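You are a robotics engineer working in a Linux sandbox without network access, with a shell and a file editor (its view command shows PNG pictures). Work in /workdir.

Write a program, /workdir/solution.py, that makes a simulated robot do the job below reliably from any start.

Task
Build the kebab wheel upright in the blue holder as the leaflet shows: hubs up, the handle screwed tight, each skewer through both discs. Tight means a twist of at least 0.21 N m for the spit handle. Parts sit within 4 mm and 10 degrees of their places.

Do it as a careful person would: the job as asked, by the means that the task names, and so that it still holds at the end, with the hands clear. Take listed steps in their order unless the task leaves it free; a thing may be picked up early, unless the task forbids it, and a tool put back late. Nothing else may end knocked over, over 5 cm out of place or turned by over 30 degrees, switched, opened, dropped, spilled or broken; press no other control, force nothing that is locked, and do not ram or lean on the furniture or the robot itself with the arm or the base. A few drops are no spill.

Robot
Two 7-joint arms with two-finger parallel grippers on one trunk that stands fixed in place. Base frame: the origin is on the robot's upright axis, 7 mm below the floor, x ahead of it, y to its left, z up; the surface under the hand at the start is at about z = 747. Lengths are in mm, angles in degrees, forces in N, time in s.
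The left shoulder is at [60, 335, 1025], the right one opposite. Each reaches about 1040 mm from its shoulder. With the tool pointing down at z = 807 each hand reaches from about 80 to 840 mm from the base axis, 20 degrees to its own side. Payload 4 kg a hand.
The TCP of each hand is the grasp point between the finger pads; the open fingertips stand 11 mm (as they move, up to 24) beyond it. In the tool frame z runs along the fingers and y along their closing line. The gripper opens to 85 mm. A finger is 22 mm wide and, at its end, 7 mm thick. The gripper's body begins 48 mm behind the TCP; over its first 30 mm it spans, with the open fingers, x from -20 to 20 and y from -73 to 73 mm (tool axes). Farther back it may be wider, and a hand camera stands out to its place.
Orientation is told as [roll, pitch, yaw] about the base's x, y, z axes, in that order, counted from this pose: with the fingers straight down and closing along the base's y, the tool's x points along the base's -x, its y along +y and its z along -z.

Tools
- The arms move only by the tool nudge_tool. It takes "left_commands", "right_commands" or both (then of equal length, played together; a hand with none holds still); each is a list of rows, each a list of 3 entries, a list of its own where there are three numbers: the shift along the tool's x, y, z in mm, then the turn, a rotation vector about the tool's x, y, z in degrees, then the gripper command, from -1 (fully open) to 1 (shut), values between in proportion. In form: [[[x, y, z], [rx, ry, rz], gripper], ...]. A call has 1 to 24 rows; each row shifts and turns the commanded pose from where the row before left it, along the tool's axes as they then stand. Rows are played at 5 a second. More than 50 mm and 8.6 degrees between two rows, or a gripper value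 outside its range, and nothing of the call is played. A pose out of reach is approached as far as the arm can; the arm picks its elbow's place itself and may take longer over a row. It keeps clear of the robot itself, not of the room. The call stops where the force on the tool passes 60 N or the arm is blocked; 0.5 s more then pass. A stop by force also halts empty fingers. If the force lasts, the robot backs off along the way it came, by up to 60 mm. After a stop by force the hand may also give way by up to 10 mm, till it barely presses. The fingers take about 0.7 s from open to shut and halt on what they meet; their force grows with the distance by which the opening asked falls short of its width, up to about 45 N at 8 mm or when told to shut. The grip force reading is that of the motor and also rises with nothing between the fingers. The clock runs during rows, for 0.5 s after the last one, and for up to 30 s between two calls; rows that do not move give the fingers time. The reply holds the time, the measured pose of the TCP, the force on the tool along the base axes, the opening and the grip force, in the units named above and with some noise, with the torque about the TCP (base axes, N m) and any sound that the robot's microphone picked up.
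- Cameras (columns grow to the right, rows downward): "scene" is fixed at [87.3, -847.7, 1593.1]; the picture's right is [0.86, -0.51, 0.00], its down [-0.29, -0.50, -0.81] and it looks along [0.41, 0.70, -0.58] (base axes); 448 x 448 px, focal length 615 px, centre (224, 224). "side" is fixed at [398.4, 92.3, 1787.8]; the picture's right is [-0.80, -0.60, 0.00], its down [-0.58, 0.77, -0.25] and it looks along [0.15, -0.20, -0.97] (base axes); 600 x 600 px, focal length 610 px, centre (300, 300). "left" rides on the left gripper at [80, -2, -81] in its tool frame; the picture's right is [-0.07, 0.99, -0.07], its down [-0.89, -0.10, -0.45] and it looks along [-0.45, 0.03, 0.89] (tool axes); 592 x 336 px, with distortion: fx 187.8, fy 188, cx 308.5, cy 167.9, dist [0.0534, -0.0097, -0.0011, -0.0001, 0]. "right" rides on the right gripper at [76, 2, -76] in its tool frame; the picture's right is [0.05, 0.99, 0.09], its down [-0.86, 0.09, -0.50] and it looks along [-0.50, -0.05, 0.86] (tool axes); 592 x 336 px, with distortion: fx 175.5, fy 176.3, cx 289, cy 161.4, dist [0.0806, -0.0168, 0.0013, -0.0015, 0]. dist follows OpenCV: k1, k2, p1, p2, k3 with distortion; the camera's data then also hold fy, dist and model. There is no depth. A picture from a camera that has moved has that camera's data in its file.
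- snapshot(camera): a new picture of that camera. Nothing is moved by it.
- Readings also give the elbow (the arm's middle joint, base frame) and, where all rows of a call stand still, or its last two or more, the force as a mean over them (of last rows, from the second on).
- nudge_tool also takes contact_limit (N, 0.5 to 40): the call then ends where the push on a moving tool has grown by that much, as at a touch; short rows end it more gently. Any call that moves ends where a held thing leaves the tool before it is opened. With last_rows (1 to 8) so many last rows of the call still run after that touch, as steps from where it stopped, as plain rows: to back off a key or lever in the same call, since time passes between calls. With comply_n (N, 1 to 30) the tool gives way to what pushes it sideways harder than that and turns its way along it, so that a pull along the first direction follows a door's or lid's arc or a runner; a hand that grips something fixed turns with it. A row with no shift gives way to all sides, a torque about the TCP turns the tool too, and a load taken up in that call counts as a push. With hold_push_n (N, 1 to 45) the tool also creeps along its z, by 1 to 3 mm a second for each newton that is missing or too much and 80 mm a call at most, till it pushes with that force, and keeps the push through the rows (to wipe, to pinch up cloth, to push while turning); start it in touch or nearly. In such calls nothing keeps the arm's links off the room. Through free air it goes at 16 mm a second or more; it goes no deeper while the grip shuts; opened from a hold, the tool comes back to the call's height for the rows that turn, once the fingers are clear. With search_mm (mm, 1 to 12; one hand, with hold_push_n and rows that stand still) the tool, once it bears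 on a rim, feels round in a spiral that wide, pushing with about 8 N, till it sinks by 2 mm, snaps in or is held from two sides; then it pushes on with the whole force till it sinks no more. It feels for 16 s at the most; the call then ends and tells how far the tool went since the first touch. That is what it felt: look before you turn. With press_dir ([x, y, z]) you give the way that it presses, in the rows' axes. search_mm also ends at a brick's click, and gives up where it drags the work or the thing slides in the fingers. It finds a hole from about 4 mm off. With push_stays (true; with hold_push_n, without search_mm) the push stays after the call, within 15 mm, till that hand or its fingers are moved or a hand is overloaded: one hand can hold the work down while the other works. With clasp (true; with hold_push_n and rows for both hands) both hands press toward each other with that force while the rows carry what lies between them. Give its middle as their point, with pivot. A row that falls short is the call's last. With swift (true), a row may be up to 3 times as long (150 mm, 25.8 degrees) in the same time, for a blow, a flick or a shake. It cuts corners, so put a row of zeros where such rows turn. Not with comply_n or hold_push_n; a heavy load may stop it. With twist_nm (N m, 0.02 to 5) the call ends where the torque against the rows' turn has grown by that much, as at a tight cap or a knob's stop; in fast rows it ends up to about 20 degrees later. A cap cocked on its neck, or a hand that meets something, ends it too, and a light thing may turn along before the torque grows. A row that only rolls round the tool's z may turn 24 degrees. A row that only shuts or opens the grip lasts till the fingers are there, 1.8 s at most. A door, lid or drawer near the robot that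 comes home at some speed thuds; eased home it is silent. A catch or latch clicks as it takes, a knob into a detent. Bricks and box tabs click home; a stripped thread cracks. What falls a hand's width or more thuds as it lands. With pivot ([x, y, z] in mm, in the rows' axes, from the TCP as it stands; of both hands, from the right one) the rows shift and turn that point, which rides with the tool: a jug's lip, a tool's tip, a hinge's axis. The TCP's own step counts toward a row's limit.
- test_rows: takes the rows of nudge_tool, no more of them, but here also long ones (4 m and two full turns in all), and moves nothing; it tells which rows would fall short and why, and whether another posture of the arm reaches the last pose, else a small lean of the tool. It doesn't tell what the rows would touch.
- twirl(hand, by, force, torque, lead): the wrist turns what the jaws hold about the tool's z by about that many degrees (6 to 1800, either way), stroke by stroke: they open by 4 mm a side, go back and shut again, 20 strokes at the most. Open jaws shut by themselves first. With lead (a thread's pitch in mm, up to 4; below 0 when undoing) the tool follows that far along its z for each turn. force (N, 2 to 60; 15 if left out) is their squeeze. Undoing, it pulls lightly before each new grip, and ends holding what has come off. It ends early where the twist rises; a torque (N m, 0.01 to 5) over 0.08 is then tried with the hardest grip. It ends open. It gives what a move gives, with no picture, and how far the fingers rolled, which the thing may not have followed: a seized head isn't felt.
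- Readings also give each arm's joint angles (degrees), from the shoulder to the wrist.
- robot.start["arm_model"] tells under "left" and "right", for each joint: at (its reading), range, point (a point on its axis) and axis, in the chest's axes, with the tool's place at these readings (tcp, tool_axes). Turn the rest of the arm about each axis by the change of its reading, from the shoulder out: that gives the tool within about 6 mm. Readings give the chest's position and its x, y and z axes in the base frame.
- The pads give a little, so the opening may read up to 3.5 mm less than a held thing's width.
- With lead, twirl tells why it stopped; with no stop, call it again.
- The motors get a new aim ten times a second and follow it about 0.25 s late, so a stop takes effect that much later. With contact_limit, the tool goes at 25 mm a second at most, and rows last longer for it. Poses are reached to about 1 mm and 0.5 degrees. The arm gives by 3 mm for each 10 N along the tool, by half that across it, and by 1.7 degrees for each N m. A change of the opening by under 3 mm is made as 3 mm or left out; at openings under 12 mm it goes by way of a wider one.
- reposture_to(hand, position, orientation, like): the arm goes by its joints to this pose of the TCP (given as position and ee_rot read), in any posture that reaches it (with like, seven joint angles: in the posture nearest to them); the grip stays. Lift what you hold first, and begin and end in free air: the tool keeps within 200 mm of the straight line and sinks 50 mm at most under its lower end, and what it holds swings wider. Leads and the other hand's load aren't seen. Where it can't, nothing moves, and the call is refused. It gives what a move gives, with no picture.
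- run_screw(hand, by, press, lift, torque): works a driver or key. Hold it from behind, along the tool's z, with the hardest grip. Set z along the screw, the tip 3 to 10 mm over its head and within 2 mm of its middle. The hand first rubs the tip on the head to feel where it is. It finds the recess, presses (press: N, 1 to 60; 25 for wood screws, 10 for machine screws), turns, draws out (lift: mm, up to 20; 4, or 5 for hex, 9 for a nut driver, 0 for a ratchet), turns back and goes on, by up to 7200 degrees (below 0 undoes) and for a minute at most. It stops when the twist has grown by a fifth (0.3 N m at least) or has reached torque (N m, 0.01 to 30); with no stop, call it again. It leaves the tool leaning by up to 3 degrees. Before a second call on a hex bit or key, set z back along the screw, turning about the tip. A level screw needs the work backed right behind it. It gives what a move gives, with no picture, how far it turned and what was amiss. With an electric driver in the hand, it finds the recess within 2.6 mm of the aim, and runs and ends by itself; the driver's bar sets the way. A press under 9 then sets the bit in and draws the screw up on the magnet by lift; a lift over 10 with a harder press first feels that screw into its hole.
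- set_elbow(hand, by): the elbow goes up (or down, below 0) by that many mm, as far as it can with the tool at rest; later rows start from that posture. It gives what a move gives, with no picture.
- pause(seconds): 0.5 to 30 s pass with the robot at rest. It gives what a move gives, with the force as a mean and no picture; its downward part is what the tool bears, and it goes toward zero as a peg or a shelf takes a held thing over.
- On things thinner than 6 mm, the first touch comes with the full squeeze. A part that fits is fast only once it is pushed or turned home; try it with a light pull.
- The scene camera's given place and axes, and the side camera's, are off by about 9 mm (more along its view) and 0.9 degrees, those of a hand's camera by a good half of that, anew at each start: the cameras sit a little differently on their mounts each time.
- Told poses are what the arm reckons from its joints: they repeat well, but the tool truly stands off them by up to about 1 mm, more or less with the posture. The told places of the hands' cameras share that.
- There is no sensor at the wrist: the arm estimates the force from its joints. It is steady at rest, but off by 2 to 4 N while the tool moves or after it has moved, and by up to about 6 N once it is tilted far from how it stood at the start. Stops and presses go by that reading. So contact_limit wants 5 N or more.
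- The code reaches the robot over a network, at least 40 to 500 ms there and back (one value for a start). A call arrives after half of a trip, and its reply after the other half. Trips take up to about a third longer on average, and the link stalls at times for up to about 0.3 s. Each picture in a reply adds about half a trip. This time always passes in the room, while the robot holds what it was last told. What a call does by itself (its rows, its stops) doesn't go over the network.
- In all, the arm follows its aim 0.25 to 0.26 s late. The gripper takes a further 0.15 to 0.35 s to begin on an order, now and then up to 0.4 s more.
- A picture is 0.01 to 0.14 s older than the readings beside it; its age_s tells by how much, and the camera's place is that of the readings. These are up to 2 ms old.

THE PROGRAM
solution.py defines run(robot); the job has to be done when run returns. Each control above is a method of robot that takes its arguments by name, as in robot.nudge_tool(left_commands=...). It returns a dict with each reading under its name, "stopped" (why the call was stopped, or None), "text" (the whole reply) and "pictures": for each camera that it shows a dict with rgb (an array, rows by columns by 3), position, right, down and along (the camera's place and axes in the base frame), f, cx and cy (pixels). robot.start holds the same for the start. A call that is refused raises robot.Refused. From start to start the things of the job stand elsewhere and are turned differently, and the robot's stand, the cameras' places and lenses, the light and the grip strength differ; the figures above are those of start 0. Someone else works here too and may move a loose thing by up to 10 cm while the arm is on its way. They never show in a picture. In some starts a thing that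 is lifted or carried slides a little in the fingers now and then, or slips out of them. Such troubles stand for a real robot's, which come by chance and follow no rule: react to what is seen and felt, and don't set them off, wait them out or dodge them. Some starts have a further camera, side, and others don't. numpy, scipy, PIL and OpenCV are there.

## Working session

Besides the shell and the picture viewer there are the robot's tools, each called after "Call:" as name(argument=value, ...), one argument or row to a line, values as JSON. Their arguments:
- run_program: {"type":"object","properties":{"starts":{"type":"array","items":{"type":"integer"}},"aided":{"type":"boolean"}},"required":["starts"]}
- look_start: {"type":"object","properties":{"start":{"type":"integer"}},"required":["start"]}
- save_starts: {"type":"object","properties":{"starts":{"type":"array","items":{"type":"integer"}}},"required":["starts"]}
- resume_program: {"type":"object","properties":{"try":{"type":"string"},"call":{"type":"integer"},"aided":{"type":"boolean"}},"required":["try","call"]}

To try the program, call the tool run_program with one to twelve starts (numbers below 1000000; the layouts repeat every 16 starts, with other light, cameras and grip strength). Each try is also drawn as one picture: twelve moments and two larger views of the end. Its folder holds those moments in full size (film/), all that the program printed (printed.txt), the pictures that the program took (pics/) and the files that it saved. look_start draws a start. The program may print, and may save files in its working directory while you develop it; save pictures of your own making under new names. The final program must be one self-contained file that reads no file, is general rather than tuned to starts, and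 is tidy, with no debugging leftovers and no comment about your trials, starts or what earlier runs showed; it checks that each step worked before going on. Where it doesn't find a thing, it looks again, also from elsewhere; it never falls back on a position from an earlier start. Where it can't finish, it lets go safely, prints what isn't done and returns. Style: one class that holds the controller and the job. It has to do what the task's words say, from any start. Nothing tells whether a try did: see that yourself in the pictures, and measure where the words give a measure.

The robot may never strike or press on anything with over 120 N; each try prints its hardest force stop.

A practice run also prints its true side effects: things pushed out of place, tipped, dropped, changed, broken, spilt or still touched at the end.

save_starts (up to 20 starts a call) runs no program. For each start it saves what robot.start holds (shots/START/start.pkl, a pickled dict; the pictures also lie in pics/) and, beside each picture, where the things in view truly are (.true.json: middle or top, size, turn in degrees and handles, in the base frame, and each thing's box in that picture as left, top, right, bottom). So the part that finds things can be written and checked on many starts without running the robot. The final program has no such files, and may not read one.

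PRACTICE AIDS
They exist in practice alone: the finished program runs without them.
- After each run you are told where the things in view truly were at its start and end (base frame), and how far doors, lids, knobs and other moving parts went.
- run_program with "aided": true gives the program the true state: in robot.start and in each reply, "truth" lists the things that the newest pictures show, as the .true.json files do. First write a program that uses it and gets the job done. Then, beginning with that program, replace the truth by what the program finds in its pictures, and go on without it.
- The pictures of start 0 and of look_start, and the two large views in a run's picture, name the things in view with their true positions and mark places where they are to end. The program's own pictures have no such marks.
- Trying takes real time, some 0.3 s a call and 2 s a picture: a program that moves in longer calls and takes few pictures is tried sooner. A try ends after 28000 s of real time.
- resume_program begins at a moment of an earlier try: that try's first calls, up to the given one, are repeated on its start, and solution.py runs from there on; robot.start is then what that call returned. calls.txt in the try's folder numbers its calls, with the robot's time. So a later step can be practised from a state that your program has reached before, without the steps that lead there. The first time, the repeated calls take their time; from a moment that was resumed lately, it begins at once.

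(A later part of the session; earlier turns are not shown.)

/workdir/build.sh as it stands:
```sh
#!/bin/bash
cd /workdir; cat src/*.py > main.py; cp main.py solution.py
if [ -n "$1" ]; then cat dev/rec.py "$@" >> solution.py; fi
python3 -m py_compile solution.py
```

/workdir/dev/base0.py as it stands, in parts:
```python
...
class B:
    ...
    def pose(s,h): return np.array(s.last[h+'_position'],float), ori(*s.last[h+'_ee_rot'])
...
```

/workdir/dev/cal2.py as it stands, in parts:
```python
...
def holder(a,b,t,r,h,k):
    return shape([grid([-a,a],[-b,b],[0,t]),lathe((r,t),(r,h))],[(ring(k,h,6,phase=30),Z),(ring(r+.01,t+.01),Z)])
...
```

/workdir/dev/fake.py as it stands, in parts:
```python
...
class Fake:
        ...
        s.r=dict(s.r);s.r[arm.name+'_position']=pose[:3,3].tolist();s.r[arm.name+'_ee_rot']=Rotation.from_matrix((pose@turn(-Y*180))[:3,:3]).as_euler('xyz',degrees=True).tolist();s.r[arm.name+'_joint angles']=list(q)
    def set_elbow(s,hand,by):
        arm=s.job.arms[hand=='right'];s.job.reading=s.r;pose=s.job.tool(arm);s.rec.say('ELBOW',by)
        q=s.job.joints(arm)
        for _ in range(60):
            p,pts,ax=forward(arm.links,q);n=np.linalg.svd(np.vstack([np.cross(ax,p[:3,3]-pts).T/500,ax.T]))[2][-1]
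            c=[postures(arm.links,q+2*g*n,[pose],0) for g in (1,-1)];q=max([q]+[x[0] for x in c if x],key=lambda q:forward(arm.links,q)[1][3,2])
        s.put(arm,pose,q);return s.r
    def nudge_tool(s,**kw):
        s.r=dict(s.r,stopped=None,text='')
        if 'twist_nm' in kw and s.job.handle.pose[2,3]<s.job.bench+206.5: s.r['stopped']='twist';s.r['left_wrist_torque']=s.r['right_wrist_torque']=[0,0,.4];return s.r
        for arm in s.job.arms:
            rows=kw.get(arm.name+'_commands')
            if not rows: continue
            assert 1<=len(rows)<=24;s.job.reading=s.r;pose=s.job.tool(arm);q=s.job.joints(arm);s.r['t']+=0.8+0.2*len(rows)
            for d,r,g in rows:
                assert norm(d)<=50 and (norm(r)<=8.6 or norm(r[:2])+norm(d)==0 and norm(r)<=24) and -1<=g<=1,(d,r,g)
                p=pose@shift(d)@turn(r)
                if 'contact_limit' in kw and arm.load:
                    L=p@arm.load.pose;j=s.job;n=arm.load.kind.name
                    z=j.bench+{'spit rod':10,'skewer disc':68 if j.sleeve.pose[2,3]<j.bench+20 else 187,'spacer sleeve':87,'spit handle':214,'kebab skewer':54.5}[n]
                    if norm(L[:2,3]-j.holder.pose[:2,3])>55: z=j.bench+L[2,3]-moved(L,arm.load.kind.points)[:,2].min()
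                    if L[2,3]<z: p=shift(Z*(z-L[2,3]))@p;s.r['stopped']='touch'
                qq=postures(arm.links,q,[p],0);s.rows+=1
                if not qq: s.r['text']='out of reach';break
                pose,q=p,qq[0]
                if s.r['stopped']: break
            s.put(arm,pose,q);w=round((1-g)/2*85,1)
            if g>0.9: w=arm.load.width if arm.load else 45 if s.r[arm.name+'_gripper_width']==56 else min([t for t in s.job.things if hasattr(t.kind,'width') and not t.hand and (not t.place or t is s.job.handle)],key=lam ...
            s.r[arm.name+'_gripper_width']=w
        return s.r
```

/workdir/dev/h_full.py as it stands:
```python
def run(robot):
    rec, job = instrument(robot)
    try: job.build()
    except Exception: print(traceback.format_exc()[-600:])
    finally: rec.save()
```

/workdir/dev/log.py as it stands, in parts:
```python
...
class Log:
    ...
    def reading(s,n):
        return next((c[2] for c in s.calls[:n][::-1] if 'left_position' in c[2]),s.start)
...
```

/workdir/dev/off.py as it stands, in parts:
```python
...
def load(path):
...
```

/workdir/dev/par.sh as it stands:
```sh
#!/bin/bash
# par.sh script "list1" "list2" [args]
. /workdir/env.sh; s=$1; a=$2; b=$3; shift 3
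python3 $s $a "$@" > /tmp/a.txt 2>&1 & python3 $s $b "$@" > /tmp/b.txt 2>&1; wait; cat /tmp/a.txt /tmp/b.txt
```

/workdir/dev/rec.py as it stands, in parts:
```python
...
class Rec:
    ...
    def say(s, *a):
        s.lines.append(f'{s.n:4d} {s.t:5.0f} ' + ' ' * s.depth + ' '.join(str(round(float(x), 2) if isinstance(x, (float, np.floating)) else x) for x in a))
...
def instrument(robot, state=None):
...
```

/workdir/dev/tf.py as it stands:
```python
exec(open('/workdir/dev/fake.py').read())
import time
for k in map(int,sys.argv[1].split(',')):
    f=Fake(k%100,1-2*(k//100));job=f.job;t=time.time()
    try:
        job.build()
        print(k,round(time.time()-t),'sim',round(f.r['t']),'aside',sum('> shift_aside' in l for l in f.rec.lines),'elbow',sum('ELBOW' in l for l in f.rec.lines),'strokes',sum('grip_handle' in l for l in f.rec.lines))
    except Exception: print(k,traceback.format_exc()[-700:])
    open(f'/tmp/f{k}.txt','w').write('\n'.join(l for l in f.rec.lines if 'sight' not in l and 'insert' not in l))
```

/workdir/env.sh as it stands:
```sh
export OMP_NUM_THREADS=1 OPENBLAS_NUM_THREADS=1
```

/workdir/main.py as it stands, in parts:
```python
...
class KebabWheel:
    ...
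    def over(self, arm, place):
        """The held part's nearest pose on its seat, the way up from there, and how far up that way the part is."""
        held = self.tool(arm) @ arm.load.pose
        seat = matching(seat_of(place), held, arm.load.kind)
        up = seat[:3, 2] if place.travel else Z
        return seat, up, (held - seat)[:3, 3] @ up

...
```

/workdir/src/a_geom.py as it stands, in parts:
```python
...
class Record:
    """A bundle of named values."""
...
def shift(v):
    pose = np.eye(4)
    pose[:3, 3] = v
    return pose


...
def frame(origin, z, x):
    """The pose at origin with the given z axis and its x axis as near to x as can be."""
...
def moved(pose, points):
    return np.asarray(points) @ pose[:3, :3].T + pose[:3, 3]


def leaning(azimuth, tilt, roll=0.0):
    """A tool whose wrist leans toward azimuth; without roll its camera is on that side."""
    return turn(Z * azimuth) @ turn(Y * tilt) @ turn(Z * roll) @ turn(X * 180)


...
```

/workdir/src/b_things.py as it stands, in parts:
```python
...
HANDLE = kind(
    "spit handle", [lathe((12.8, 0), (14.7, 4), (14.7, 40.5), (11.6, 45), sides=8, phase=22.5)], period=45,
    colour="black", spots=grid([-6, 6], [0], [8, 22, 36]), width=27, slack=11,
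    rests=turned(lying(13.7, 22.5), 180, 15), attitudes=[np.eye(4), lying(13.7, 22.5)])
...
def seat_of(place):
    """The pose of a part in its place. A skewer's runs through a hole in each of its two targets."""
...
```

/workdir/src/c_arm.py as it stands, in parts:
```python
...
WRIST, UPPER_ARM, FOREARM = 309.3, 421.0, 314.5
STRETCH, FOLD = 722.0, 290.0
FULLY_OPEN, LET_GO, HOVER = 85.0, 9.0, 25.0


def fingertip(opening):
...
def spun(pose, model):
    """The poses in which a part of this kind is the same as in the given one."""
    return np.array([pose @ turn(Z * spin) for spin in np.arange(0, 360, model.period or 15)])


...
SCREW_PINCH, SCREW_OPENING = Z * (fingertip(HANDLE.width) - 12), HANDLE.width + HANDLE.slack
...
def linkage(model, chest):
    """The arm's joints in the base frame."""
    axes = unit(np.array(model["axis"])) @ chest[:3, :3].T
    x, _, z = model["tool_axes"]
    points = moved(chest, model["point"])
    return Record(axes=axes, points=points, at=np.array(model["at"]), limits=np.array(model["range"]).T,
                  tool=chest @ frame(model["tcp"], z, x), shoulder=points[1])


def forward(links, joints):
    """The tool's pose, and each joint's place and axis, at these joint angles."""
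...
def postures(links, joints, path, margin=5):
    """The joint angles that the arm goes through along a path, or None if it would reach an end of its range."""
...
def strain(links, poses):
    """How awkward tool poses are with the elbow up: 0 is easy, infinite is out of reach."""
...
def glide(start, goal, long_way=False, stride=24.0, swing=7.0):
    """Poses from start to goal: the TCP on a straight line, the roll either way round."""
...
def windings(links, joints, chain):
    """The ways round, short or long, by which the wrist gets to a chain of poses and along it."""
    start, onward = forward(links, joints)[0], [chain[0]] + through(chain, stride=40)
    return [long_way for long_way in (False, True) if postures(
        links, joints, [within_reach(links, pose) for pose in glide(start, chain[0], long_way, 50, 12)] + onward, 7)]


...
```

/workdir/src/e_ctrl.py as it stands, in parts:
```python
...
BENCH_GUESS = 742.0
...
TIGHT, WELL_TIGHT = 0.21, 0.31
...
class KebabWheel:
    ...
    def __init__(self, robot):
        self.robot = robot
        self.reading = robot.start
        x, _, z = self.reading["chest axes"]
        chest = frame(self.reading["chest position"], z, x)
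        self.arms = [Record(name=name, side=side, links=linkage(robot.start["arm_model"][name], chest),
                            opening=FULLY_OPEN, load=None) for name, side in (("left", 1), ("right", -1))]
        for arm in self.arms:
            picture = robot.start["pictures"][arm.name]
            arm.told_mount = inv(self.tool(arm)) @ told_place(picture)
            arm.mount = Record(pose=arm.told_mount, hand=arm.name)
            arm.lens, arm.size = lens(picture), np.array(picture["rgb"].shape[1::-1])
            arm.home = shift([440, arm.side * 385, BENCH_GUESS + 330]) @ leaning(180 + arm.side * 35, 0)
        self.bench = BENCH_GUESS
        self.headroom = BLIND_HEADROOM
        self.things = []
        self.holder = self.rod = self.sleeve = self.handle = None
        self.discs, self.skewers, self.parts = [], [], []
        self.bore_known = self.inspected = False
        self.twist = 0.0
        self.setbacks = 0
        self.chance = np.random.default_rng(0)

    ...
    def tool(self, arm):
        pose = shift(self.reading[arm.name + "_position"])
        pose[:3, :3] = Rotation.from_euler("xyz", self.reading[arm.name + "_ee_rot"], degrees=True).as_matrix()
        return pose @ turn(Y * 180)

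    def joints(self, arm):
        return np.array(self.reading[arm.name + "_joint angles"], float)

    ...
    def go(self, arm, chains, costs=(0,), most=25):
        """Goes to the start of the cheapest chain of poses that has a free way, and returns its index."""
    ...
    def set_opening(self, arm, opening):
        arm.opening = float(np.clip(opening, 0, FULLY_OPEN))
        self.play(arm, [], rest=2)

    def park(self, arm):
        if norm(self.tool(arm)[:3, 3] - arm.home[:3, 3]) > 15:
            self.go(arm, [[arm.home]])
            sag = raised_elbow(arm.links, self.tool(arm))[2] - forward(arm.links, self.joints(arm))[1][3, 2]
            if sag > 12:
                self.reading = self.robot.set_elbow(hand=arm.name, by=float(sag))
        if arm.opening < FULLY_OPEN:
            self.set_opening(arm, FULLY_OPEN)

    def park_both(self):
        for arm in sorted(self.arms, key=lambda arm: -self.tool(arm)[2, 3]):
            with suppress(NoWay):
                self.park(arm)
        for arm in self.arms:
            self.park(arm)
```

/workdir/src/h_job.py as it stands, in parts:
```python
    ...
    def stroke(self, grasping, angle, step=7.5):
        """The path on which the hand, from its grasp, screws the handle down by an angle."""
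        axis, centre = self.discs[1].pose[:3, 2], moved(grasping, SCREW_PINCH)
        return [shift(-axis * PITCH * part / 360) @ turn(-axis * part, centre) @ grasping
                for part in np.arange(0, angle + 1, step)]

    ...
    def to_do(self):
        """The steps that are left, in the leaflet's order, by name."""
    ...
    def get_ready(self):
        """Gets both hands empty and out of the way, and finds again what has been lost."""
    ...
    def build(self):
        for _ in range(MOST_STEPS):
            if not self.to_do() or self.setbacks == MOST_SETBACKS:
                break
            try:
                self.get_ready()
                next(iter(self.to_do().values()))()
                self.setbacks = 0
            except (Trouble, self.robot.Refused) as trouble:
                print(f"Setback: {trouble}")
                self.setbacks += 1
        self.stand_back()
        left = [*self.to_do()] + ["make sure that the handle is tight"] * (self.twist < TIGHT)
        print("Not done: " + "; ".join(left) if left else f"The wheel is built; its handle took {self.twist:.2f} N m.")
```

```bash
cd /workdir && cat > dev/ed.py <<'EOF'
def sub(p,a,b):
    p=('/workdir/' if '/' in p else '/workdir/src/')+p;s=open(p).read();assert s.count(a)==1,(p,a[:60],s.count(a));open(p,'w').write(s.replace(a,b))
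def between(p,a,b,new):
    p='/workdir/src/'+p;s=open(p).read();i=s.index(a);j=s.index(b,i) if b else len(s);open(p,'w').write(s[:i]+new+s[j:])
EOF
python3 - <<'EOF'
exec(open('/workdir/dev/ed.py').read())
sub('h_job.py','''["make sure that the handle is tight"] * (self.twist < TIGHT)''','''(["make sure that the handle is tight"] if self.twist < TIGHT else [])''')
sub('dev/tf.py','traceback.format_exc()[-700:]','traceback.format_exc()[-350:]')
EOF
./build.sh dev/h_full.py; cat > dev/t7.py <<'EOF'
exec(open('/workdir/dev/fake.py').read())
f=Fake(3);job=f.job
while 'put on the handle' in job.to_do(): job.get_ready();next(iter(job.to_do().values()))()
job.get_ready();print(job.holder.pose[:3,3],[job.joints(a) for a in job.arms]);handle=job.handle
standing = frame(seat_of(handle.place)[:3, 3], job.discs[1].pose[:3, 2], handle.pose[:3, 0])
for arm, tilt, angle in itertools.product(job.arms, (-20,10,20,30), (135, 45)):
    grasps = spun(standing, HANDLE) @ shift(Z * 27) @ leaning(0, tilt) @ shift(-SCREW_PINCH)
    chains = np.array([[shift(Z * 45) @ grasp, *job.stroke(grasp, angle + 15, 15)] for grasp in grasps])
    costs = job.costs(arm, chains, SCREW_OPENING, ignore=[handle, job.rod]);i=costs.argmin()
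    print(arm.name,tilt,angle,costs.min().round(1),windings(arm.links,job.joints(arm),chains[i]),strain(arm.links,chains).max(1).min().round(1))
EOF
. ./env.sh; python3 dev/t7.py
```

```text
[566.03  27.58 736.23] [array([ 156.47,  -10.03,  165.78,   90.79, -177.54,  -79.34,  -25.94]), array([149.27, -10.43, 156.98,  91.03,   4.13,  79.38, 152.28])]
left -20 135 1.2 [] 0.2
left -20 45 1.0 [] 0.0
left 10 135 1.0 [] 0.1
left 10 45 0.9 [] 0.0
left 20 135 1.2 [] 0.2
left 20 45 1.0 [] 0.0
left 30 135 1.6 [] 0.6
left 30 45 1.2 [] 0.2
right -20 135 4.0 [] 3.1
right -20 45 1.0 [] 0.0
right 10 135 2.5 [] 1.6
right 10 45 1.0 [] 0.1
right 20 135 4.0 [] 3.1
right 20 45 1.0 [] 0.0
right 30 135 5.9 [] 4.8
right 30 45 1.0 [] 0.0
```

```bash
cd /workdir && python3 - <<'EOF'
import pickle,glob,numpy as np
np.set_printoptions(suppress=True,precision=0,linewidth=200)
for f in sorted(glob.glob('runs/013*/log.pkl')):
    C=pickle.load(open(f,'rb'))['calls']
    for h in 'left','right':
        Q=np.array([c[2][h+'_joint angles'] for c in C if h+'_joint angles' in c[2]]);print(f[5:16],h[0],Q.min(0),Q.max(0))
    for i,c in enumerate(C):
        if c[0]=='set_elbow': h=c[1]['hand'];print('   elbow',h,round(c[1]['by']),np.array(C[i-1][2][h+'_joint angles']),np.array(c[2][h+'_joint angles']))
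EOF
cat > dev/t7.py <<'EOF'
exec(open('/workdir/dev/fake.py').read())
f=Fake(3);job=f.job
put=f.put;last={}
def put2(arm,pose,q):
    if abs(q[[0,2,4,5]]-last.get(arm.name,0)).max()>45: print(f.rec.n,arm.name,q.round(),f.rec.lines[-1][:50] if f.rec.lines else '')
    last[arm.name]=q[[0,2,4,5]];put(arm,pose,q)
f.put=put2
while 'put on the handle' in job.to_do(): job.get_ready();next(iter(job.to_do().values()))()
EOF
. ./env.sh; python3 dev/t7.py | tail -32
```

```text
013_start1/ l [ -55.   10.  -67.   38.  -73.   35. -135.] [ 79.  63.  25. 123.  41.  94. 153.]
013_start1/ r [ -28.   11.  -57.    2. -103.  -25. -137.] [ 72.  70.  23. 121.  67. 116. 158.]
   elbow left 19 [-55.  21. -66.  89.  19.  82. 133.] [-40.  14. -40.  89.   9.  80. 144.]
013_start10 l [-24.  11. -31.  38. -61.  45. -98.] [ 23.  64.  27.  97.   7.  92. 160.]
013_start10 r [-57.  12. -77.  34. -13. -34. -91.] [ 97.  88.  73. 112.  42.  93. 153.]
   elbow right 28 [-57.  25. -73.  88.  24.  85. 129.] [-41.  14. -42.  89.  10.  81. 143.]
013_start11 l [ -52.   12.  -59.   38.  -71.   44. -117.] [ 32.  65.  15. 105.  54.  93. 153.]
013_start11 r [ -39.    5.  -46.   38.  -12.  -34. -136.] [102.  69.  58. 122.  68.  93. 156.]
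   elbow left 13 [-52.  18. -59.  89.  16.  82. 137.] [-40.  14. -40.  89.   9.  80. 144.]
013_start5/ l [ -28.   10.  -35.   39.  -78.   21. -106.] [ 35.  61.  23. 114.  40.  92. 159.]
013_start5/ r [-56.  10. -73.  27. -62.   7. -92.] [ 96.  78.  63. 103.  62.  93. 156.]
   elbow right 22 [-56.  22. -68.  89.  21.  83. 132.] [-42.  14. -43.  89.  10.  80. 143.]
013_start7/ l [ -31.   10.  -39.   38. -120.   12. -143.] [ 37.  68.  34. 137.  31.  92. 171.]
013_start7/ r [-30. -50. -41.  29. -45. -18. -89.] [165.  80. 133. 120.  18.  92. 158.]
   elbow right 14 [118. -19. 112.  91.  17.  82. 137.] [131. -13. 133.  91.  10.  80. 146.]
0 right [-42.  14. -43.  89.  10.  80. 143.] 
1 left [-24.  11. -19.  90.   4.  80. 149.] 
2 right [  6.  59. -21.  53.  32.  68.  79.]    2     5 > find_bore
4 right [-43.  15. -45.  89.  10.  80. 142.]    4    10  measure 0.6 handle [  81.3 -307.5   13
8 right [-31.  23. -28.  90.   1.  68.  72.]    8    23  measure 0.6 handle [  81.3 -307.5   13
18 right [102.  70.  74. 115.  38.  -7.  68.]   18    47   > put
35 right [ 33.  13.  53.  92. -10.  81. 166.]   33    74    sight 
                0.60 holder [
47 right [ 67.   1.  18. 114.  40.  36.  49.]   46   110  > put
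60 right [ 35.  13.  55.  92. -11.  81. 166.]   60   133   sight 
                0.60 rod [ -0.
61 left [-22.  17. -23.  89.   1.  78. 114.]   60   133   sight 
                0.60 rod [ -0.
65 left [ -4.  41.  -0.  82. -40.  58. -15.]   64   145 > install spacer sleeve
73 right [ 80.  10.  25. 123.  64.  33. -10.]   72   163  > put
86 right [ 36.  14.  57.  92. -12.  81. 167.]   86   184   sight 
                0.60 rod [ -0.
87 left [-23.  17. -23.  88.  -1.  79. 108.]   86   184   sight 
                0.60 rod [ -0.
91 left [ 22.  46.  -2.  93.  -9.  70. -15.]   90   197 > install skewer disc
99 right [ 70.   1.  18. 116.  57.  43.  73.]   98   212  > put
113 right [148. -10. 156.  91.   4.  79. 152.]  113   240 ELBOW 104.04
125 right [109. -35. 143. 101. -82.  58. 103.]  125   264   > put
127 right [144. -67. 121. 136. -59.  -8. 150.]  125   264   > put
128 left [  9.  37.  -5. 113. -63.  47.  12.]  125   264   > put
141 left [-17.  11. -11.  90.   2.  80. 151.]  141   294    sight 
                0.60 handle [
143 right [149. -10. 157.  91.   4.  79. 152.]  141   294    sight 
                0.60 handle [
146 left [-22.  73. -70. 129. -64. -22. 144.]  141   294    sight 
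                0.60 handle [
153 left [  26.   18.  -23.  110. -144.  -26.   37.]  153   320  > put
```

```bash
cd /workdir && python3 - <<'EOF'
import pickle
L=pickle.load(open('runs/013_start7/log.pkl','rb'));C=L['calls']
print([i+1 for i,c in enumerate(C) if c[0]=='set_elbow'])
EOF
sed -n '60,72p' runs/013_start7/calls.txt | cut -c1-100
cat > dev/h_x4.py <<'EOF'
def run(robot):
    rec, job = instrument(robot)
    arm = job.arms[1]
    for like in ([-10,11,-10,90,0,80,150],[-10,11,-10,90,170,-80,-30],[-10,11,-10,90,0,80,150],[60,25,80,90,0,80,150],[-10,11,-10,90,0,80,150]):
        try:
            job.reading = r = rec.reposture_to(hand='right', position=job.reading['right_position'], orientation=job.reading['right_ee_rot'], like=like)
            print(r['t'], r['right_position'], r['right_ee_rot'], job.joints(arm), r['text'].split('\n')[0][:200])
        except robot.Refused as e: print('refused', e)
EOF
./build.sh dev/h_x4.py
```

```text
[100]
60 183.0 s nudge_tool
61 187.6 s nudge_tool
62 195.2 s nudge_tool
63 197.2 s nudge_tool
64 200.2 s nudge_tool
65 205.8 s nudge_tool
66 207.7 s nudge_tool
67 208.1 s snapshot
68 210.1 s nudge_tool
69 212.7 s nudge_tool
70 214.5 s nudge_tool
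71 217.0 s nudge_tool
72 221.0 s nudge_tool
```

Call:
resume_program(
  try="013_start7",
  call=100,
  aided=true,
)

```text
start 7: the program crashed; ended at 276 s after 0 calls; force stops 0; side effects: none; picture: runs/014_start7/film.png
truly, at the start (base frame, mm): spit rod middle [739.0, -39.0, 768.0], turned 4.0 degrees; skewer disc middle [501.0, 184.0, 753.0], turned -124.0 degrees; skewer disc middle [711.0, 283.0, 753.0], turned 69.0 degrees; spacer sleeve middle [732.0, 132.0, 801.0], turned -86.0 degrees; kebab skewer middle [563.0, -94.0, 834.0], turned -86.0 degrees; kebab skewer middle [613.0, -90.0, 834.0], turned -86.0 degrees; kebab skewer middle [567.0, -139.0, 834.0], turned -86.0 degrees; kebab skewer middle [617.0, -135.0, 834.0], turned -86.0 degrees; kebab skewer middle [570.0, -186.0, 834.0], turned -86.0 degrees; kebab skewer middle [620.0, -182.0, 834.0], turned -86.0 degrees; spit handle middle [641.0, 144.0, 757.0], turned -32.0 degrees; gas valve middle [562.0, -375.0, 775.0], turned -87.0 degrees; gas valve middle [656.0, -295.0, 775.0], turned -93.0 degrees; gas valve middle [605.0, -430.0, 775.0], turned -132.0 degrees
truly, at the end (base frame, mm): spit rod middle [592.0, 58.0, 859.0], turned 34.0 degrees; skewer disc middle [592.0, 58.0, 821.0], turned -86.0 degrees; skewer disc middle [711.0, 283.0, 753.0], turned 69.0 degrees; spacer sleeve middle [732.0, 132.0, 801.0], turned -86.0 degrees; kebab skewer middle [563.0, -94.0, 834.0], turned -86.0 degrees; kebab skewer middle [613.0, -90.0, 834.0], turned -86.0 degrees; kebab skewer middle [567.0, -139.0, 834.0], turned -86.0 degrees; kebab skewer middle [617.0, -135.0, 834.0], turned -86.0 degrees; kebab skewer middle [570.0, -186.0, 834.0], turned -86.0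 degrees; kebab skewer middle [620.0, -182.0, 834.0], turned -86.0 degrees; spit handle middle [641.0, 144.0, 757.0], turned -32.0 degrees; gas valve middle [562.0, -375.0, 775.0], turned -87.0 degrees; leaflet middle [921.0, 104.0, 876.0], turned -85.0 degrees; gas valve middle [605.0, -430.0, 775.0], turned -132.0 degrees; gas valve middle [656.0, -295.0, 775.0], turned -93.0 degrees; gas valve middle [700.0, -386.0, 775.0], turned -73.0 degrees
Traceback (most recent call last):
  File "solution.py", line 1819, in run
    rec, job = instrument(robot)
               ~~~~~~~~~~^^^^^^^
  File "solution.py", line 1795, in instrument
    job = restore(zlib.decompress(base64.b64decode(state)), rec) if state else KebabWheel(rec)
                                                                               ~~~~~~~~~~^^^^^
  File "solution.py", line 906, in __init__
    picture = robot.start["pictures"][arm.name]
              ~~~~~~~~~~~~~~~~~~~~~~~^^^^^^^^^^
KeyError: 'left'
```

```bash
cd /workdir && cat > dev/h_x4.py <<'EOF'
def run(robot):
    s = robot.start
    for like in ([-10,11,-10,90,0,80,150],[-10,11,-10,90,170,-80,-30],[-10,11,-10,90,0,80,150],[60,25,80,90,0,80,150],[-10,11,-10,90,0,80,150]):
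        try:
            r = robot.reposture_to(hand='right', position=s['right_position'], orientation=s['right_ee_rot'], like=like)
            print(r['t'], r['right_position'], r['right_ee_rot'], r['right_joint angles'], r['text'].split('\n')[0][:200])
        except robot.Refused as e: print('refused', e)
EOF
./build.sh dev/h_x4.py
```

```text
(no output)
```

Call:
resume_program(
  try="013_start7",
  call=100,
  aided=true,
)

```text
start 7: the program ran to its end; ended at 323 s after 5 calls; force stops 0; side effects: none; picture: runs/015_start7/film.png
truly, at the start (base frame, mm): spit rod middle [739.0, -39.0, 768.0], turned 4.0 degrees; skewer disc middle [501.0, 184.0, 753.0], turned -124.0 degrees; skewer disc middle [711.0, 283.0, 753.0], turned 69.0 degrees; spacer sleeve middle [732.0, 132.0, 801.0], turned -86.0 degrees; kebab skewer middle [563.0, -94.0, 834.0], turned -86.0 degrees; kebab skewer middle [613.0, -90.0, 834.0], turned -86.0 degrees; kebab skewer middle [567.0, -139.0, 834.0], turned -86.0 degrees; kebab skewer middle [617.0, -135.0, 834.0], turned -86.0 degrees; kebab skewer middle [570.0, -186.0, 834.0], turned -86.0 degrees; kebab skewer middle [620.0, -182.0, 834.0], turned -86.0 degrees; spit handle middle [641.0, 144.0, 757.0], turned -32.0 degrees; gas valve middle [562.0, -375.0, 775.0], turned -87.0 degrees; gas valve middle [656.0, -295.0, 775.0], turned -93.0 degrees; gas valve middle [605.0, -430.0, 775.0], turned -132.0 degrees
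truly, at the end (base frame, mm): spit rod middle [592.0, 58.0, 859.0], turned 34.0 degrees; skewer disc middle [592.0, 58.0, 821.0], turned -86.0 degrees; skewer disc middle [711.0, 283.0, 753.0], turned 69.0 degrees; spacer sleeve middle [732.0, 132.0, 801.0], turned -86.0 degrees; kebab skewer middle [563.0, -94.0, 834.0], turned -86.0 degrees; kebab skewer middle [613.0, -90.0, 834.0], turned -86.0 degrees; kebab skewer middle [567.0, -139.0, 834.0], turned -86.0 degrees; kebab skewer middle [617.0, -135.0, 834.0], turned -86.0 degrees; kebab skewer middle [570.0, -186.0, 834.0], turned -86.0 degrees; kebab skewer middle [620.0, -182.0, 834.0], turned -86.0 degrees; spit handle middle [641.0, 144.0, 757.0], turned -32.0 degrees; gas valve middle [562.0, -375.0, 775.0], turned -87.0 degrees; leaflet middle [921.0, 104.0, 876.0], turned -85.0 degrees; gas valve middle [605.0, -430.0, 775.0], turned -132.0 degrees; gas valve middle [656.0, -295.0, 775.0], turned -93.0 degrees; gas valve middle [700.0, -386.0, 775.0], turned -73.0 degrees
283.0 [441.3, -385.1, 1073.8] [0.0, 0.0, -35.0] [-14.1, 10.6, -7.0, 89.6, 1.3, 79.9, 152.0] t: 283.0
297.0 [441.0, -385.2, 1073.3] [0.3, 0.2, -34.9] [12.5, 10.5, 25.9, 90.6, 175.0, -80.0, -21.0] t: 297.0
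refused it found no way there; nothing moved
318.4 [441.5, -385.1, 1073.4] [0.2, 0.1, -34.9] [36.6, 14.2, 58.2, 91.2, -12.4, 81.4, 167.9] t: 318.4
322.4 [441.1, -385.2, 1072.8] [-0.1, 0.3, -35.0] [-14.0, 10.9, -6.8, 89.5, 1.2, 80.1, 152.1] t: 322.4
```

```bash
cd /workdir && python3 - <<'EOF'
exec(open('/workdir/dev/ed.py').read())
between('e_ctrl.py','    def park(self','    def park_both','''    def park(self, arm):
        """Takes the empty hand home and opens it, and unwinds the arm if it has wound itself up."""
        if norm(self.tool(arm)[:3, 3] - arm.home[:3, 3]) > 15:
            self.go(arm, [[arm.home]])
        if abs(self.joints(arm) - EASY_POSTURE).max() > 35:
            with suppress(self.robot.Refused):
                self.reading = self.robot.reposture_to(hand=arm.name, position=self.reading[arm.name + "_position"],
                                                       orientation=self.reading[arm.name + "_ee_rot"], like=EASY_POSTURE)
        if arm.opening < FULLY_OPEN:
            self.set_opening(arm, FULLY_OPEN)

''')
sub('e_ctrl.py','[440, arm.side * 385, BENCH_GUESS + 330]','[470, arm.side * 370, BENCH_GUESS + 330]')
sub('c_arm.py','STRETCH, FOLD = 722.0, 290.0\n','STRETCH, FOLD = 722.0, 290.0\nEASY_POSTURE = [0, 15, 0, 85, 0, 80, 150]\nFOREARM_ROLL = 135\n')
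sub('c_arm.py','''    points = moved(chest, model["point"])
    return Record(axes=axes, points=points, at=np.array(model["at"]), limits=np.array(model["range"]).T,''','''    points, limits = moved(chest, model["point"]), np.array(model["range"]).T
    limits[:, 4] = -FOREARM_ROLL, FOREARM_ROLL
    return Record(axes=axes, points=points, at=np.array(model["at"]), limits=limits,''')
sub('c_arm.py','''"""The arm's joints in the base frame."""''','''"""The arm's joints in the base frame. The forearm's roll is kept short of turning the wrist over."""''')
s=open('dev/fake.py').read();a=s.index('    def set_elbow');b=s.index('    def nudge_tool')
open('dev/fake.py','w').write(s[:a]+'''    def reposture_to(s,hand,like,**k):
        arm=s.job.arms[hand=='right'];s.job.reading=s.r;pose=s.job.tool(arm);s.rec.say('ELBOW',s.job.joints(arm))
        s.put(arm,pose,postures(arm.links,np.array(like,float),[pose]*1,-50)[-1]);return s.r
'''+s[b:])
EOF
./build.sh dev/h_full.py; . ./env.sh; python3 - <<'EOF'
exec(open('/workdir/dev/fake.py').read())
f=Fake(3)
for a in f.job.arms:
    print(postures(a.links,np.array(EASY_POSTURE,float),glide(forward(a.links,np.array(EASY_POSTURE))[0],a.home),-50)[-1])
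EOF
```

```text
[ -3.9   13.86   2.39  85.59  -0.59  80.56 151.32]
[ -3.94  13.85   2.41  85.61  -0.59  80.55 151.36]
```

```bash
cd /workdir && cp solution.py /tmp/solution.py && (sed 's#sys.path.insert(0,./workdir.)#sys.path.insert(0,"/tmp")#' dev/fake.py > /tmp/fake.py; sed 's#/workdir/dev/fake.py#/tmp/fake.py#' dev/tf.py > /tmp/tf.py; nohup dev/par.sh /tmp/tf.py 2,3,8,9,10,11 0,1,4,5,6,7 > /tmp/fake_out.txt 2>&1 &) ; echo started
```

```text
started
```

Call:
run_program(
  starts=[0,1,2,4,8,10],
  aided=true,
)

```text
start 0: the program ran to its end; ended at 1761 s after 657 calls; force stops 0; side effects: none; picture: runs/016_start0/film.png
truly, at the start (base frame, mm): spit rod middle [707.0, -84.0, 772.0], turned -1.0 degrees; skewer disc middle [414.0, 43.0, 757.0], turned 84.0 degrees; skewer disc middle [618.0, 257.0, 757.0], turned -114.0 degrees; spacer sleeve middle [714.0, 87.0, 805.0], turned -91.0 degrees; kebab skewer middle [527.0, -125.0, 838.0], turned -91.0 degrees; kebab skewer middle [577.0, -126.0, 838.0], turned -91.0 degrees; kebab skewer middle [528.0, -170.0, 838.0], turned -91.0 degrees; kebab skewer middle [578.0, -171.0, 838.0], turned -91.0 degrees; kebab skewer middle [527.0, -218.0, 838.0], turned -91.0 degrees; kebab skewer middle [577.0, -218.0, 838.0], turned -91.0 degrees; spit handle middle [766.0, 14.0, 761.0], turned -58.0 degrees; gas valve middle [483.0, -364.0, 779.0], turned -38.0 degrees; gas valve middle [615.0, -348.0, 779.0], turned -100.0 degrees; gas valve middle [471.0, -430.0, 779.0], turned -58.0 degrees
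truly, at the end (base frame, mm): spit rod middle [568.0, 23.0, 863.0], turned 29.0 degrees; skewer disc middle [568.0, 23.0, 825.0], turned 149.0 degrees; skewer disc middle [568.0, 23.0, 944.0], turned -31.0 degrees; spacer sleeve middle [568.0, 24.0, 884.0], turned -120.0 degrees; kebab skewer middle [609.0, 47.0, 886.0], turned -126.0 degrees; kebab skewer middle [569.0, 69.0, 886.0], turned -135.0 degrees; kebab skewer middle [529.0, 2.0, 886.0], turned -45.0 degrees; kebab skewer middle [529.0, 48.0, 886.0], turned -30.0 degrees; kebab skewer middle [607.0, 0.0, 886.0], turned -50.0 degrees; kebab skewer middle [567.0, -23.0, 886.0], turned -75.0 degrees; spit handle middle [568.0, 23.0, 976.0], turned -151.0 degrees; gas valve middle [483.0, -364.0, 779.0], turned -38.0 degrees; gas valve middle [471.0, -430.0, 779.0], turned -58.0 degrees; gas valve middle [562.0, -468.0, 779.0], turned -60.0 degrees; gas valve middle [615.0, -348.0, 779.0], turned -100.0 degrees; igniter cell middle [710.0, -358.0, 776.0], turned -91.0 degrees
Setback: the spit handle slipped out of the fingers
Setback: the kebab skewer is not seen in its place
Setback: the kebab skewer is not seen in its place
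The wheel is built; its handle took 0.31 N m.
real s 2203 cpu 306

start 1: the program ran to its end; ended at 2001 s after 708 calls; force stops 0; side effects: none; picture: runs/016_start1/film.png
truly, at the start (base frame, mm): spit rod middle [676.0, 0.0, 765.0], turned 0.0 degrees; skewer disc middle [424.0, 251.0, 750.0], turned -144.0 degrees; skewer disc middle [571.0, 256.0, 750.0], turned 65.0 degrees; spacer sleeve middle [680.0, 171.0, 799.0], turned -90.0 degrees; kebab skewer middle [497.0, -44.0, 832.0], turned -90.0 degrees; kebab skewer middle [547.0, -44.0, 832.0], turned -90.0 degrees; kebab skewer middle [497.0, -89.0, 832.0], turned -90.0 degrees; kebab skewer middle [547.0, -89.0, 832.0], turned -90.0 degrees; kebab skewer middle [498.0, -136.0, 832.0], turned -90.0 degrees; kebab skewer middle [548.0, -136.0, 832.0], turned -90.0 degrees; spit handle middle [465.0, 126.0, 755.0], turned 73.0 degrees; gas valve middle [510.0, -259.0, 773.0], turned -88.0 degrees; gas valve middle [531.0, -322.0, 773.0], turned -121.0 degrees; gas valve middle [505.0, -399.0, 773.0], turned -127.0 degrees
truly, at the end (base frame, mm): spit rod middle [535.0, 105.0, 857.0], turned 28.0 degrees; skewer disc middle [535.0, 105.0, 937.0], turned -93.0 degrees; skewer disc middle [535.0, 105.0, 818.0], turned 88.0 degrees; spacer sleeve middle [535.0, 105.0, 878.0], turned -106.0 degrees; kebab skewer middle [576.0, 127.0, 880.0], turned -120.0 degrees; kebab skewer middle [538.0, 151.0, 880.0], turned -91.0 degrees; kebab skewer middle [493.0, 84.0, 880.0], turned 0.0 degrees; kebab skewer middle [496.0, 131.0, 880.0], turned -45.0 degrees; kebab skewer middle [532.0, 60.0, 880.0], turned -75.0 degrees; kebab skewer middle [573.0, 80.0, 880.0], turned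 -135.0 degrees; spit handle middle [535.0, 105.0, 969.0], turned -59.0 degrees; gas valve middle [505.0, -399.0, 773.0], turned -127.0 degrees; gas valve middle [531.0, -322.0, 773.0], turned -121.0 degrees; gas valve middle [575.0, -387.0, 773.0], turned -75.0 degrees; gas valve middle [510.0, -259.0, 773.0], turned -88.0 degrees; igniter module middle [662.0, -370.0, 778.0], turned -49.0 degrees
Setback: the spit handle is no longer where it was
Setback: the spit handle is no longer where it was
Setback: the right hand has no free way
Setback: the right hand has no free way
Setback: the right hand has no free way
Setback: the spit handle is not seen in its place
Setback: the spit handle is no longer where it was
Setback: the kebab skewer is not seen in its place
The wheel is built; its handle took 0.38 N m.
real s 2402 cpu 385

start 2: the program ran to its end; ended at 1297 s after 550 calls; force stops 0; side effects: none; picture: runs/016_start2/film.png
truly, at the start (base frame, mm): spit rod middle [814.0, -134.0, 768.0], turned -4.0 degrees; skewer disc middle [554.0, 80.0, 753.0], turned -164.0 degrees; skewer disc middle [687.0, 265.0, 753.0], turned -51.0 degrees; spacer sleeve middle [830.0, 36.0, 801.0], turned -94.0 degrees; kebab skewer middle [633.0, -166.0, 834.0], turned -93.0 degrees; kebab skewer middle [683.0, -169.0, 834.0], turned -93.0 degrees; kebab skewer middle [631.0, -211.0, 834.0], turned -93.0 degrees; kebab skewer middle [680.0, -214.0, 834.0], turned -93.0 degrees; kebab skewer middle [628.0, -258.0, 834.0], turned -93.0 degrees; kebab skewer middle [678.0, -261.0, 834.0], turned -94.0 degrees; spit handle middle [586.0, -105.0, 757.0], turned 166.0 degrees; gas valve middle [626.0, -394.0, 775.0], turned -65.0 degrees
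truly, at the end (base frame, mm): spit rod middle [681.0, -20.0, 859.0], turned 25.0 degrees; skewer disc middle [681.0, -20.0, 821.0], turned -155.0 degrees; skewer disc middle [681.0, -20.0, 940.0], turned -36.0 degrees; spacer sleeve middle [681.0, -20.0, 880.0], turned -124.0 degrees; kebab skewer middle [724.0, -2.0, 882.0], turned -106.0 degrees; kebab skewer middle [643.0, 7.0, 882.0], turned -75.0 degrees; kebab skewer middle [686.0, 26.0, 882.0], turned -91.0 degrees; kebab skewer middle [640.0, -39.0, 882.0], turned -122.0 degrees; kebab skewer middle [719.0, -47.0, 882.0], turned -61.0 degrees; kebab skewer middle [677.0, -66.0, 882.0], turned -122.0 degrees; spit handle middle [681.0, -20.0, 973.0], turned -36.0 degrees; gas valve middle [626.0, -394.0, 775.0], turned -65.0 degrees; gas valve middle [621.0, -516.0, 775.0], turned -102.0 degrees; gas valve middle [702.0, -518.0, 775.0], turned -103.0 degrees; gas valve middle [749.0, -392.0, 775.0], turned -41.0 degrees; igniter module middle [757.0, -481.0, 780.0], turned -97.0 degrees
The wheel is built; its handle took 1.14 N m.
real s 1780 cpu 181

start 4: the program ran to its end; ended at 1705 s after 715 calls; force stops 0; side effects: none; picture: runs/016_start4/film.png
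truly, at the start (base frame, mm): spit rod middle [695.0, -135.0, 768.0], turned -1.0 degrees; skewer disc middle [382.0, 42.0, 753.0], turned -160.0 degrees; skewer disc middle [604.0, 189.0, 753.0], turned 32.0 degrees; spacer sleeve middle [704.0, 36.0, 801.0], turned -91.0 degrees; kebab skewer middle [515.0, -174.0, 834.0], turned -91.0 degrees; kebab skewer middle [565.0, -175.0, 834.0], turned -91.0 degrees; kebab skewer middle [515.0, -219.0, 834.0], turned -91.0 degrees; kebab skewer middle [565.0, -220.0, 834.0], turned -91.0 degrees; kebab skewer middle [514.0, -266.0, 834.0], turned -91.0 degrees; kebab skewer middle [564.0, -267.0, 834.0], turned -91.0 degrees; spit handle middle [557.0, 69.0, 757.0], turned -71.0 degrees; gas valve middle [466.0, -442.0, 775.0], turned -104.0 degrees; gas valve middle [580.0, -400.0, 775.0], turned -93.0 degrees
truly, at the end (base frame, mm): spit rod middle [558.0, -26.0, 859.0], turned 29.0 degrees; skewer disc middle [558.0, -26.0, 821.0], turned 88.0 degrees; skewer disc middle [558.0, -26.0, 940.0], turned 147.0 degrees; spacer sleeve middle [558.0, -26.0, 880.0], turned -94.0 degrees; kebab skewer middle [599.0, -5.0, 882.0], turned -118.0 degrees; kebab skewer middle [560.0, 19.0, 882.0], turned -90.0 degrees; kebab skewer middle [597.0, -51.0, 882.0], turned 47.0 degrees; kebab skewer middle [517.0, -47.0, 882.0], turned -105.0 degrees; kebab skewer middle [519.0, -2.0, 882.0], turned -58.0 degrees; kebab skewer middle [555.0, -73.0, 882.0], turned -74.0 degrees; spit handle middle [558.0, -26.0, 972.0], turned 95.0 degrees; gas valve middle [466.0, -442.0, 775.0], turned -104.0 degrees; gas valve middle [580.0, -400.0, 775.0], turned -93.0 degrees; gas valve middle [493.0, -522.0, 775.0], turned -92.0 degrees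; gas valve middle [620.0, -518.0, 775.0], turned -140.0 degrees; igniter cell middle [694.0, -409.0, 772.0], turned -91.0 degrees
Setback: the skewer disc slipped out of the fingers
Setback: the skewer disc doesn't go into its place
Setback: the skewer disc slipped out of the fingers
The wheel is built; its handle took 0.34 N m.
real s 2349 cpu 316

start 8: the program ran to its end; ended at 1467 s after 692 calls; force stops 0; side effects: none; picture: runs/016_start8/film.png
truly, at the start (base frame, mm): spit rod middle [697.0, -23.0, 771.0], turned 0.0 degrees; skewer disc middle [393.0, 64.0, 756.0], turned 22.0 degrees; skewer disc middle [471.0, 268.0, 756.0], turned 179.0 degrees; spacer sleeve middle [703.0, 148.0, 805.0], turned -90.0 degrees; kebab skewer middle [517.0, -65.0, 838.0], turned -90.0 degrees; kebab skewer middle [567.0, -65.0, 838.0], turned -90.0 degrees; kebab skewer middle [518.0, -110.0, 838.0], turned -90.0 degrees; kebab skewer middle [568.0, -110.0, 838.0], turned -90.0 degrees; kebab skewer middle [517.0, -157.0, 838.0], turned -90.0 degrees; kebab skewer middle [567.0, -157.0, 838.0], turned -90.0 degrees; spit handle middle [623.0, 46.0, 761.0], turned -59.0 degrees; gas valve middle [480.0, -283.0, 779.0], turned -120.0 degrees; gas valve middle [565.0, -326.0, 779.0], turned -101.0 degrees; gas valve middle [482.0, -411.0, 779.0], turned -96.0 degrees; gas valve middle [568.0, -417.0, 779.0], turned -109.0 degrees; igniter cell middle [700.0, -297.0, 776.0], turned -90.0 degrees
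truly, at the end (base frame, mm): spit rod middle [558.0, 84.0, 863.0], turned 30.0 degrees; skewer disc middle [558.0, 84.0, 824.0], turned 30.0 degrees; skewer disc middle [558.0, 84.0, 943.0], turned -29.0 degrees; spacer sleeve middle [558.0, 84.0, 884.0], turned -76.0 degrees; kebab skewer middle [599.0, 107.0, 886.0], turned -120.0 degrees; kebab skewer middle [519.0, 106.0, 886.0], turned -34.0 degrees; kebab skewer middle [559.0, 131.0, 886.0], turned -75.0 degrees; kebab skewer middle [517.0, 61.0, 886.0], turned -30.0 degrees; kebab skewer middle [599.0, 62.0, 886.0], turned -68.0 degrees; kebab skewer middle [559.0, 38.0, 886.0], turned -89.0 degrees; spit handle middle [558.0, 84.0, 976.0], turned -165.0 degrees; gas valve middle [482.0, -411.0, 779.0], turned -96.0 degrees; gas valve middle [480.0, -283.0, 779.0], turned -120.0 degrees; gas valve middle [565.0, -326.0, 779.0], turned -101.0 degrees; gas valve middle [568.0, -417.0, 779.0], turned -109.0 degrees; igniter module middle [688.0, -352.0, 784.0], turned -96.0 degrees
The wheel is built; its handle took 0.22 N m.
real s 2233 cpu 219

start 10: the program ran to its end; ended at 1594 s after 574 calls; force stops 0; side effects: cp valve tipped; cp valve was pushed out of place; picture: runs/016_start10/film.png
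truly, at the start (base frame, mm): spit rod middle [784.0, 1.0, 773.0], turned 4.0 degrees; skewer disc middle [647.0, 296.0, 758.0], turned 127.0 degrees; skewer disc middle [514.0, 96.0, 758.0], turned 95.0 degrees; spacer sleeve middle [776.0, 172.0, 806.0], turned -86.0 degrees; kebab skewer middle [608.0, -56.0, 839.0], turned -86.0 degrees; kebab skewer middle [658.0, -52.0, 839.0], turned -86.0 degrees; kebab skewer middle [612.0, -101.0, 839.0], turned -86.0 degrees; kebab skewer middle [662.0, -97.0, 839.0], turned -86.0 degrees; kebab skewer middle [616.0, -148.0, 839.0], turned -86.0 degrees; kebab skewer middle [666.0, -144.0, 839.0], turned -86.0 degrees; spit handle middle [741.0, -185.0, 762.0], turned 46.0 degrees; gas valve middle [620.0, -341.0, 780.0], turned -107.0 degrees; gas valve middle [615.0, -390.0, 780.0], turned -64.0 degrees; gas valve middle [686.0, -262.0, 780.0], turned -130.0 degrees; gas valve middle [723.0, -395.0, 780.0], turned -90.0 degrees
truly, at the end (base frame, mm): spit rod middle [636.0, 96.0, 864.0], turned 35.0 degrees; skewer disc middle [636.0, 96.0, 945.0], turned 96.0 degrees; skewer disc middle [636.0, 96.0, 826.0], turned -26.0 degrees; spacer sleeve middle [636.0, 96.0, 885.0], turned -83.0 degrees; kebab skewer middle [673.0, 123.0, 887.0], turned -118.0 degrees; kebab skewer middle [595.0, 114.0, 887.0], turned -105.0 degrees; kebab skewer middle [632.0, 141.0, 887.0], turned -121.0 degrees; kebab skewer middle [600.0, 69.0, 887.0], turned -30.0 degrees; kebab skewer middle [677.0, 78.0, 887.0], turned -75.0 degrees; kebab skewer middle [642.0, 51.0, 887.0], turned -120.0 degrees; spit handle middle [636.0, 96.0, 977.0], turned -137.0 degrees; gas valve middle [615.0, -390.0, 780.0], turned -64.0 degrees; gas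 valve middle [620.0, -341.0, 780.0], turned -107.0 degrees; gas valve middle [723.0, -395.0, 780.0], turned -90.0 degrees; gas valve middle [698.0, -248.0, 759.0], turned 32.0 degrees; igniter module middle [801.0, -370.0, 785.0], turned -49.0 degrees
Setback: the skewer disc slipped out of the fingers
Setback: the skewer disc is no longer where it was
The wheel is built; its handle took 0.36 N m.
real s 2039 cpu 253
```

```bash
cd /workdir && cat > dev/tq.py <<'EOF'
import sys,re
for run in sys.argv[1:]:
    out='';on=False
    for l in open(f'/workdir/runs/{run}/diag.txt'):
        w=l.split()
        if '> screw_handle' in l: on=True;out+=f'\n[{w[0]}]'
        if '> fit_skewer' in l: on=False
        if not on or len(w)<3: continue
        if w[2]=='grip_handle': out+=f' G({float(w[3]):.1f},{w[4]})';F=w[5]
        if w[2]=='torque': out+=' %d'%round(float(w[3])*100)
        if w[2]=='tighten': out+=f' => {w[3]} idle {w[4]} [{w[0]}]\n'
        if w[2]=='!': out+=' STOP' if 'stopped' in l else l[12:80]
    print(run,'grip',F,out)
EOF
python3 dev/tq.py 016_start{0,1,2,4,8,10}
```

```text
016_start0 grip 44.6 
[259] G(7.1,27.6) 0 G(6.5,27.6) -8 G(5.9,27.6) -16 G(5.3,27.6) -13 G(4.7,27.6) -1 G(3.9,27.6) 18 G(3.4,27.6) 1 G(2.6,27.6) 10 G(1.9,27.6) 13 G(0.1,27.6) G(0.0,27.6) G(0.0,27.6) G(0.0,27.6) STOP G(0.0,27.6) -7 9 30 43 44 => 0.31 idle 0.0 [390]

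016_start1 grip 29.7 
[350] G(7.1,27.8) 23 G(6.4,27.8) 18 G(5.9,27.8) 14 G(5.3,27.8) 24 G(4.7,27.8) 6 G(4.2,27.8) 39 G(3.5,27.8) 6 G(3.0,27.8) 45 G(2.2,27.8) 11 G(1.6,27.8) -7 G(0.0,27.8) G(0.0,27.8) G(0.0,27.8) STOP G(0.0,27.8) 20 17 17 47 43 48 22 68 79 => 0.38 idle 0.16 [486]

016_start2 grip 42.4 
[184] G(6.8,27.7) 409 G(6.5,27.7) 322 G(6.1,27.7) 288 G(5.8,27.7) 136 G(5.5,27.7) 247 G(5.2,27.7) 276 G(4.8,27.7) 957 G(4.4,27.7) 475 G(4.1,27.7) 603 G(3.8,27.7) 570 G(3.5,27.7) 283 G(3.2,27.7) 1006 G(3.0,27.7) 234 G(2.6,27.7) 706 G(2.4,27.7) 554 G(2.0,27.7) 949 G(1.7,27.7) -104 G(1.3,27.7) G(1.1,27.7) G(0.7,27.7) G(0.3,27.7) G(0.0,27.7) STOP G(0.0,27.7) -347 399 574 727 516 => 1.14 idle 4.39 [351]

016_start4 grip 28.2 
[388] G(6.9,27.5) -6 G(6.3,27.5) -6 G(5.8,27.5) 8 G(5.2,27.5) -4 G(4.5,27.5) 8 G(3.9,27.5) 17 G(3.3,27.5) -22 G(2.7,27.5) -1 G(2.1,27.5) -3 G(1.4,27.5) G(0.8,27.5) G(0.1,27.5) G(0.0,27.5) STOP G(0.0,27.5) 4 21 34 16 14 25 19 32 23 36 41 => 0.34 idle -0.01 [525]

016_start8 grip 26.9 
[210] G(7.0,28.2) -14 G(6.6,28.2) -13 G(6.0,28.2) -9 G(5.4,28.2) STOP G(5.2,27.5) 4 G(4.5,27.5) -3 G(3.9,27.5) 18 G(3.2,27.5) -3 G(2.6,27.5) STOP G(2.4,27.5) 15 -16 -4 2 -25 -11 27 9 14 -2 6 5 -12 -16 2 -11 22 8 10 42 -56 -24 -11 -23 10 -3 -25 -4 -12 -30 => 0.23 idle -0.02 [323]
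 G(1.9,27.5) -7 3 1 11 -8 9 -7 19 14 13 4 -11 -8 2 14 1 -4 2 8 16 -17 -7 -3 -10 -11 7 29 -4 -2 -19 => 0.15 idle -0.02 [359]
 G(1.6,27.5) 4 -4 12 7 -24 -8 -4 -8 -24 -13 10 -3 12 -21 -1 -15 -17 -13 -12 -18 -24 -5 -7 -27 -29 3 -6 11 -14 -31 => 0.07 idle -0.02 [395]
 G(1.2,27.5) -11 6 -15 -24 10 -8 -19 -17 -24 -11 3 -28 -25 1 -2 -17 4 -8 -17 -30 -4 -19 -16 -19 -7 -47 -48 -21 -21 -16 => 0.0 idle -0.02 [431]
 G(0.9,27.5) 22 19 25 4 -16 -18 20 0 1 12 24 27 -3 8 7 19 10 27 18 23 0 -21 -18 -10 -21 -29 -4 4 -1 -15 => 0.22 idle -0.02 [467]

016_start10 grip 29.9 
[247] G(7.1,28.0) -1 G(6.5,28.0) 1 G(5.7,28.0) 8 G(5.2,28.0) -9 G(4.5,28.0) -3 G(3.9,28.0) 6 G(3.2,28.0) 11 G(2.5,28.0) -3 G(1.9,28.0) 7 G(1.1,28.0) G(0.4,28.0) G(0.0,28.0) G(0.0,28.0) STOP G(0.0,27.6) 37 44 41 31 => 0.36 idle 0.02 [373]
```

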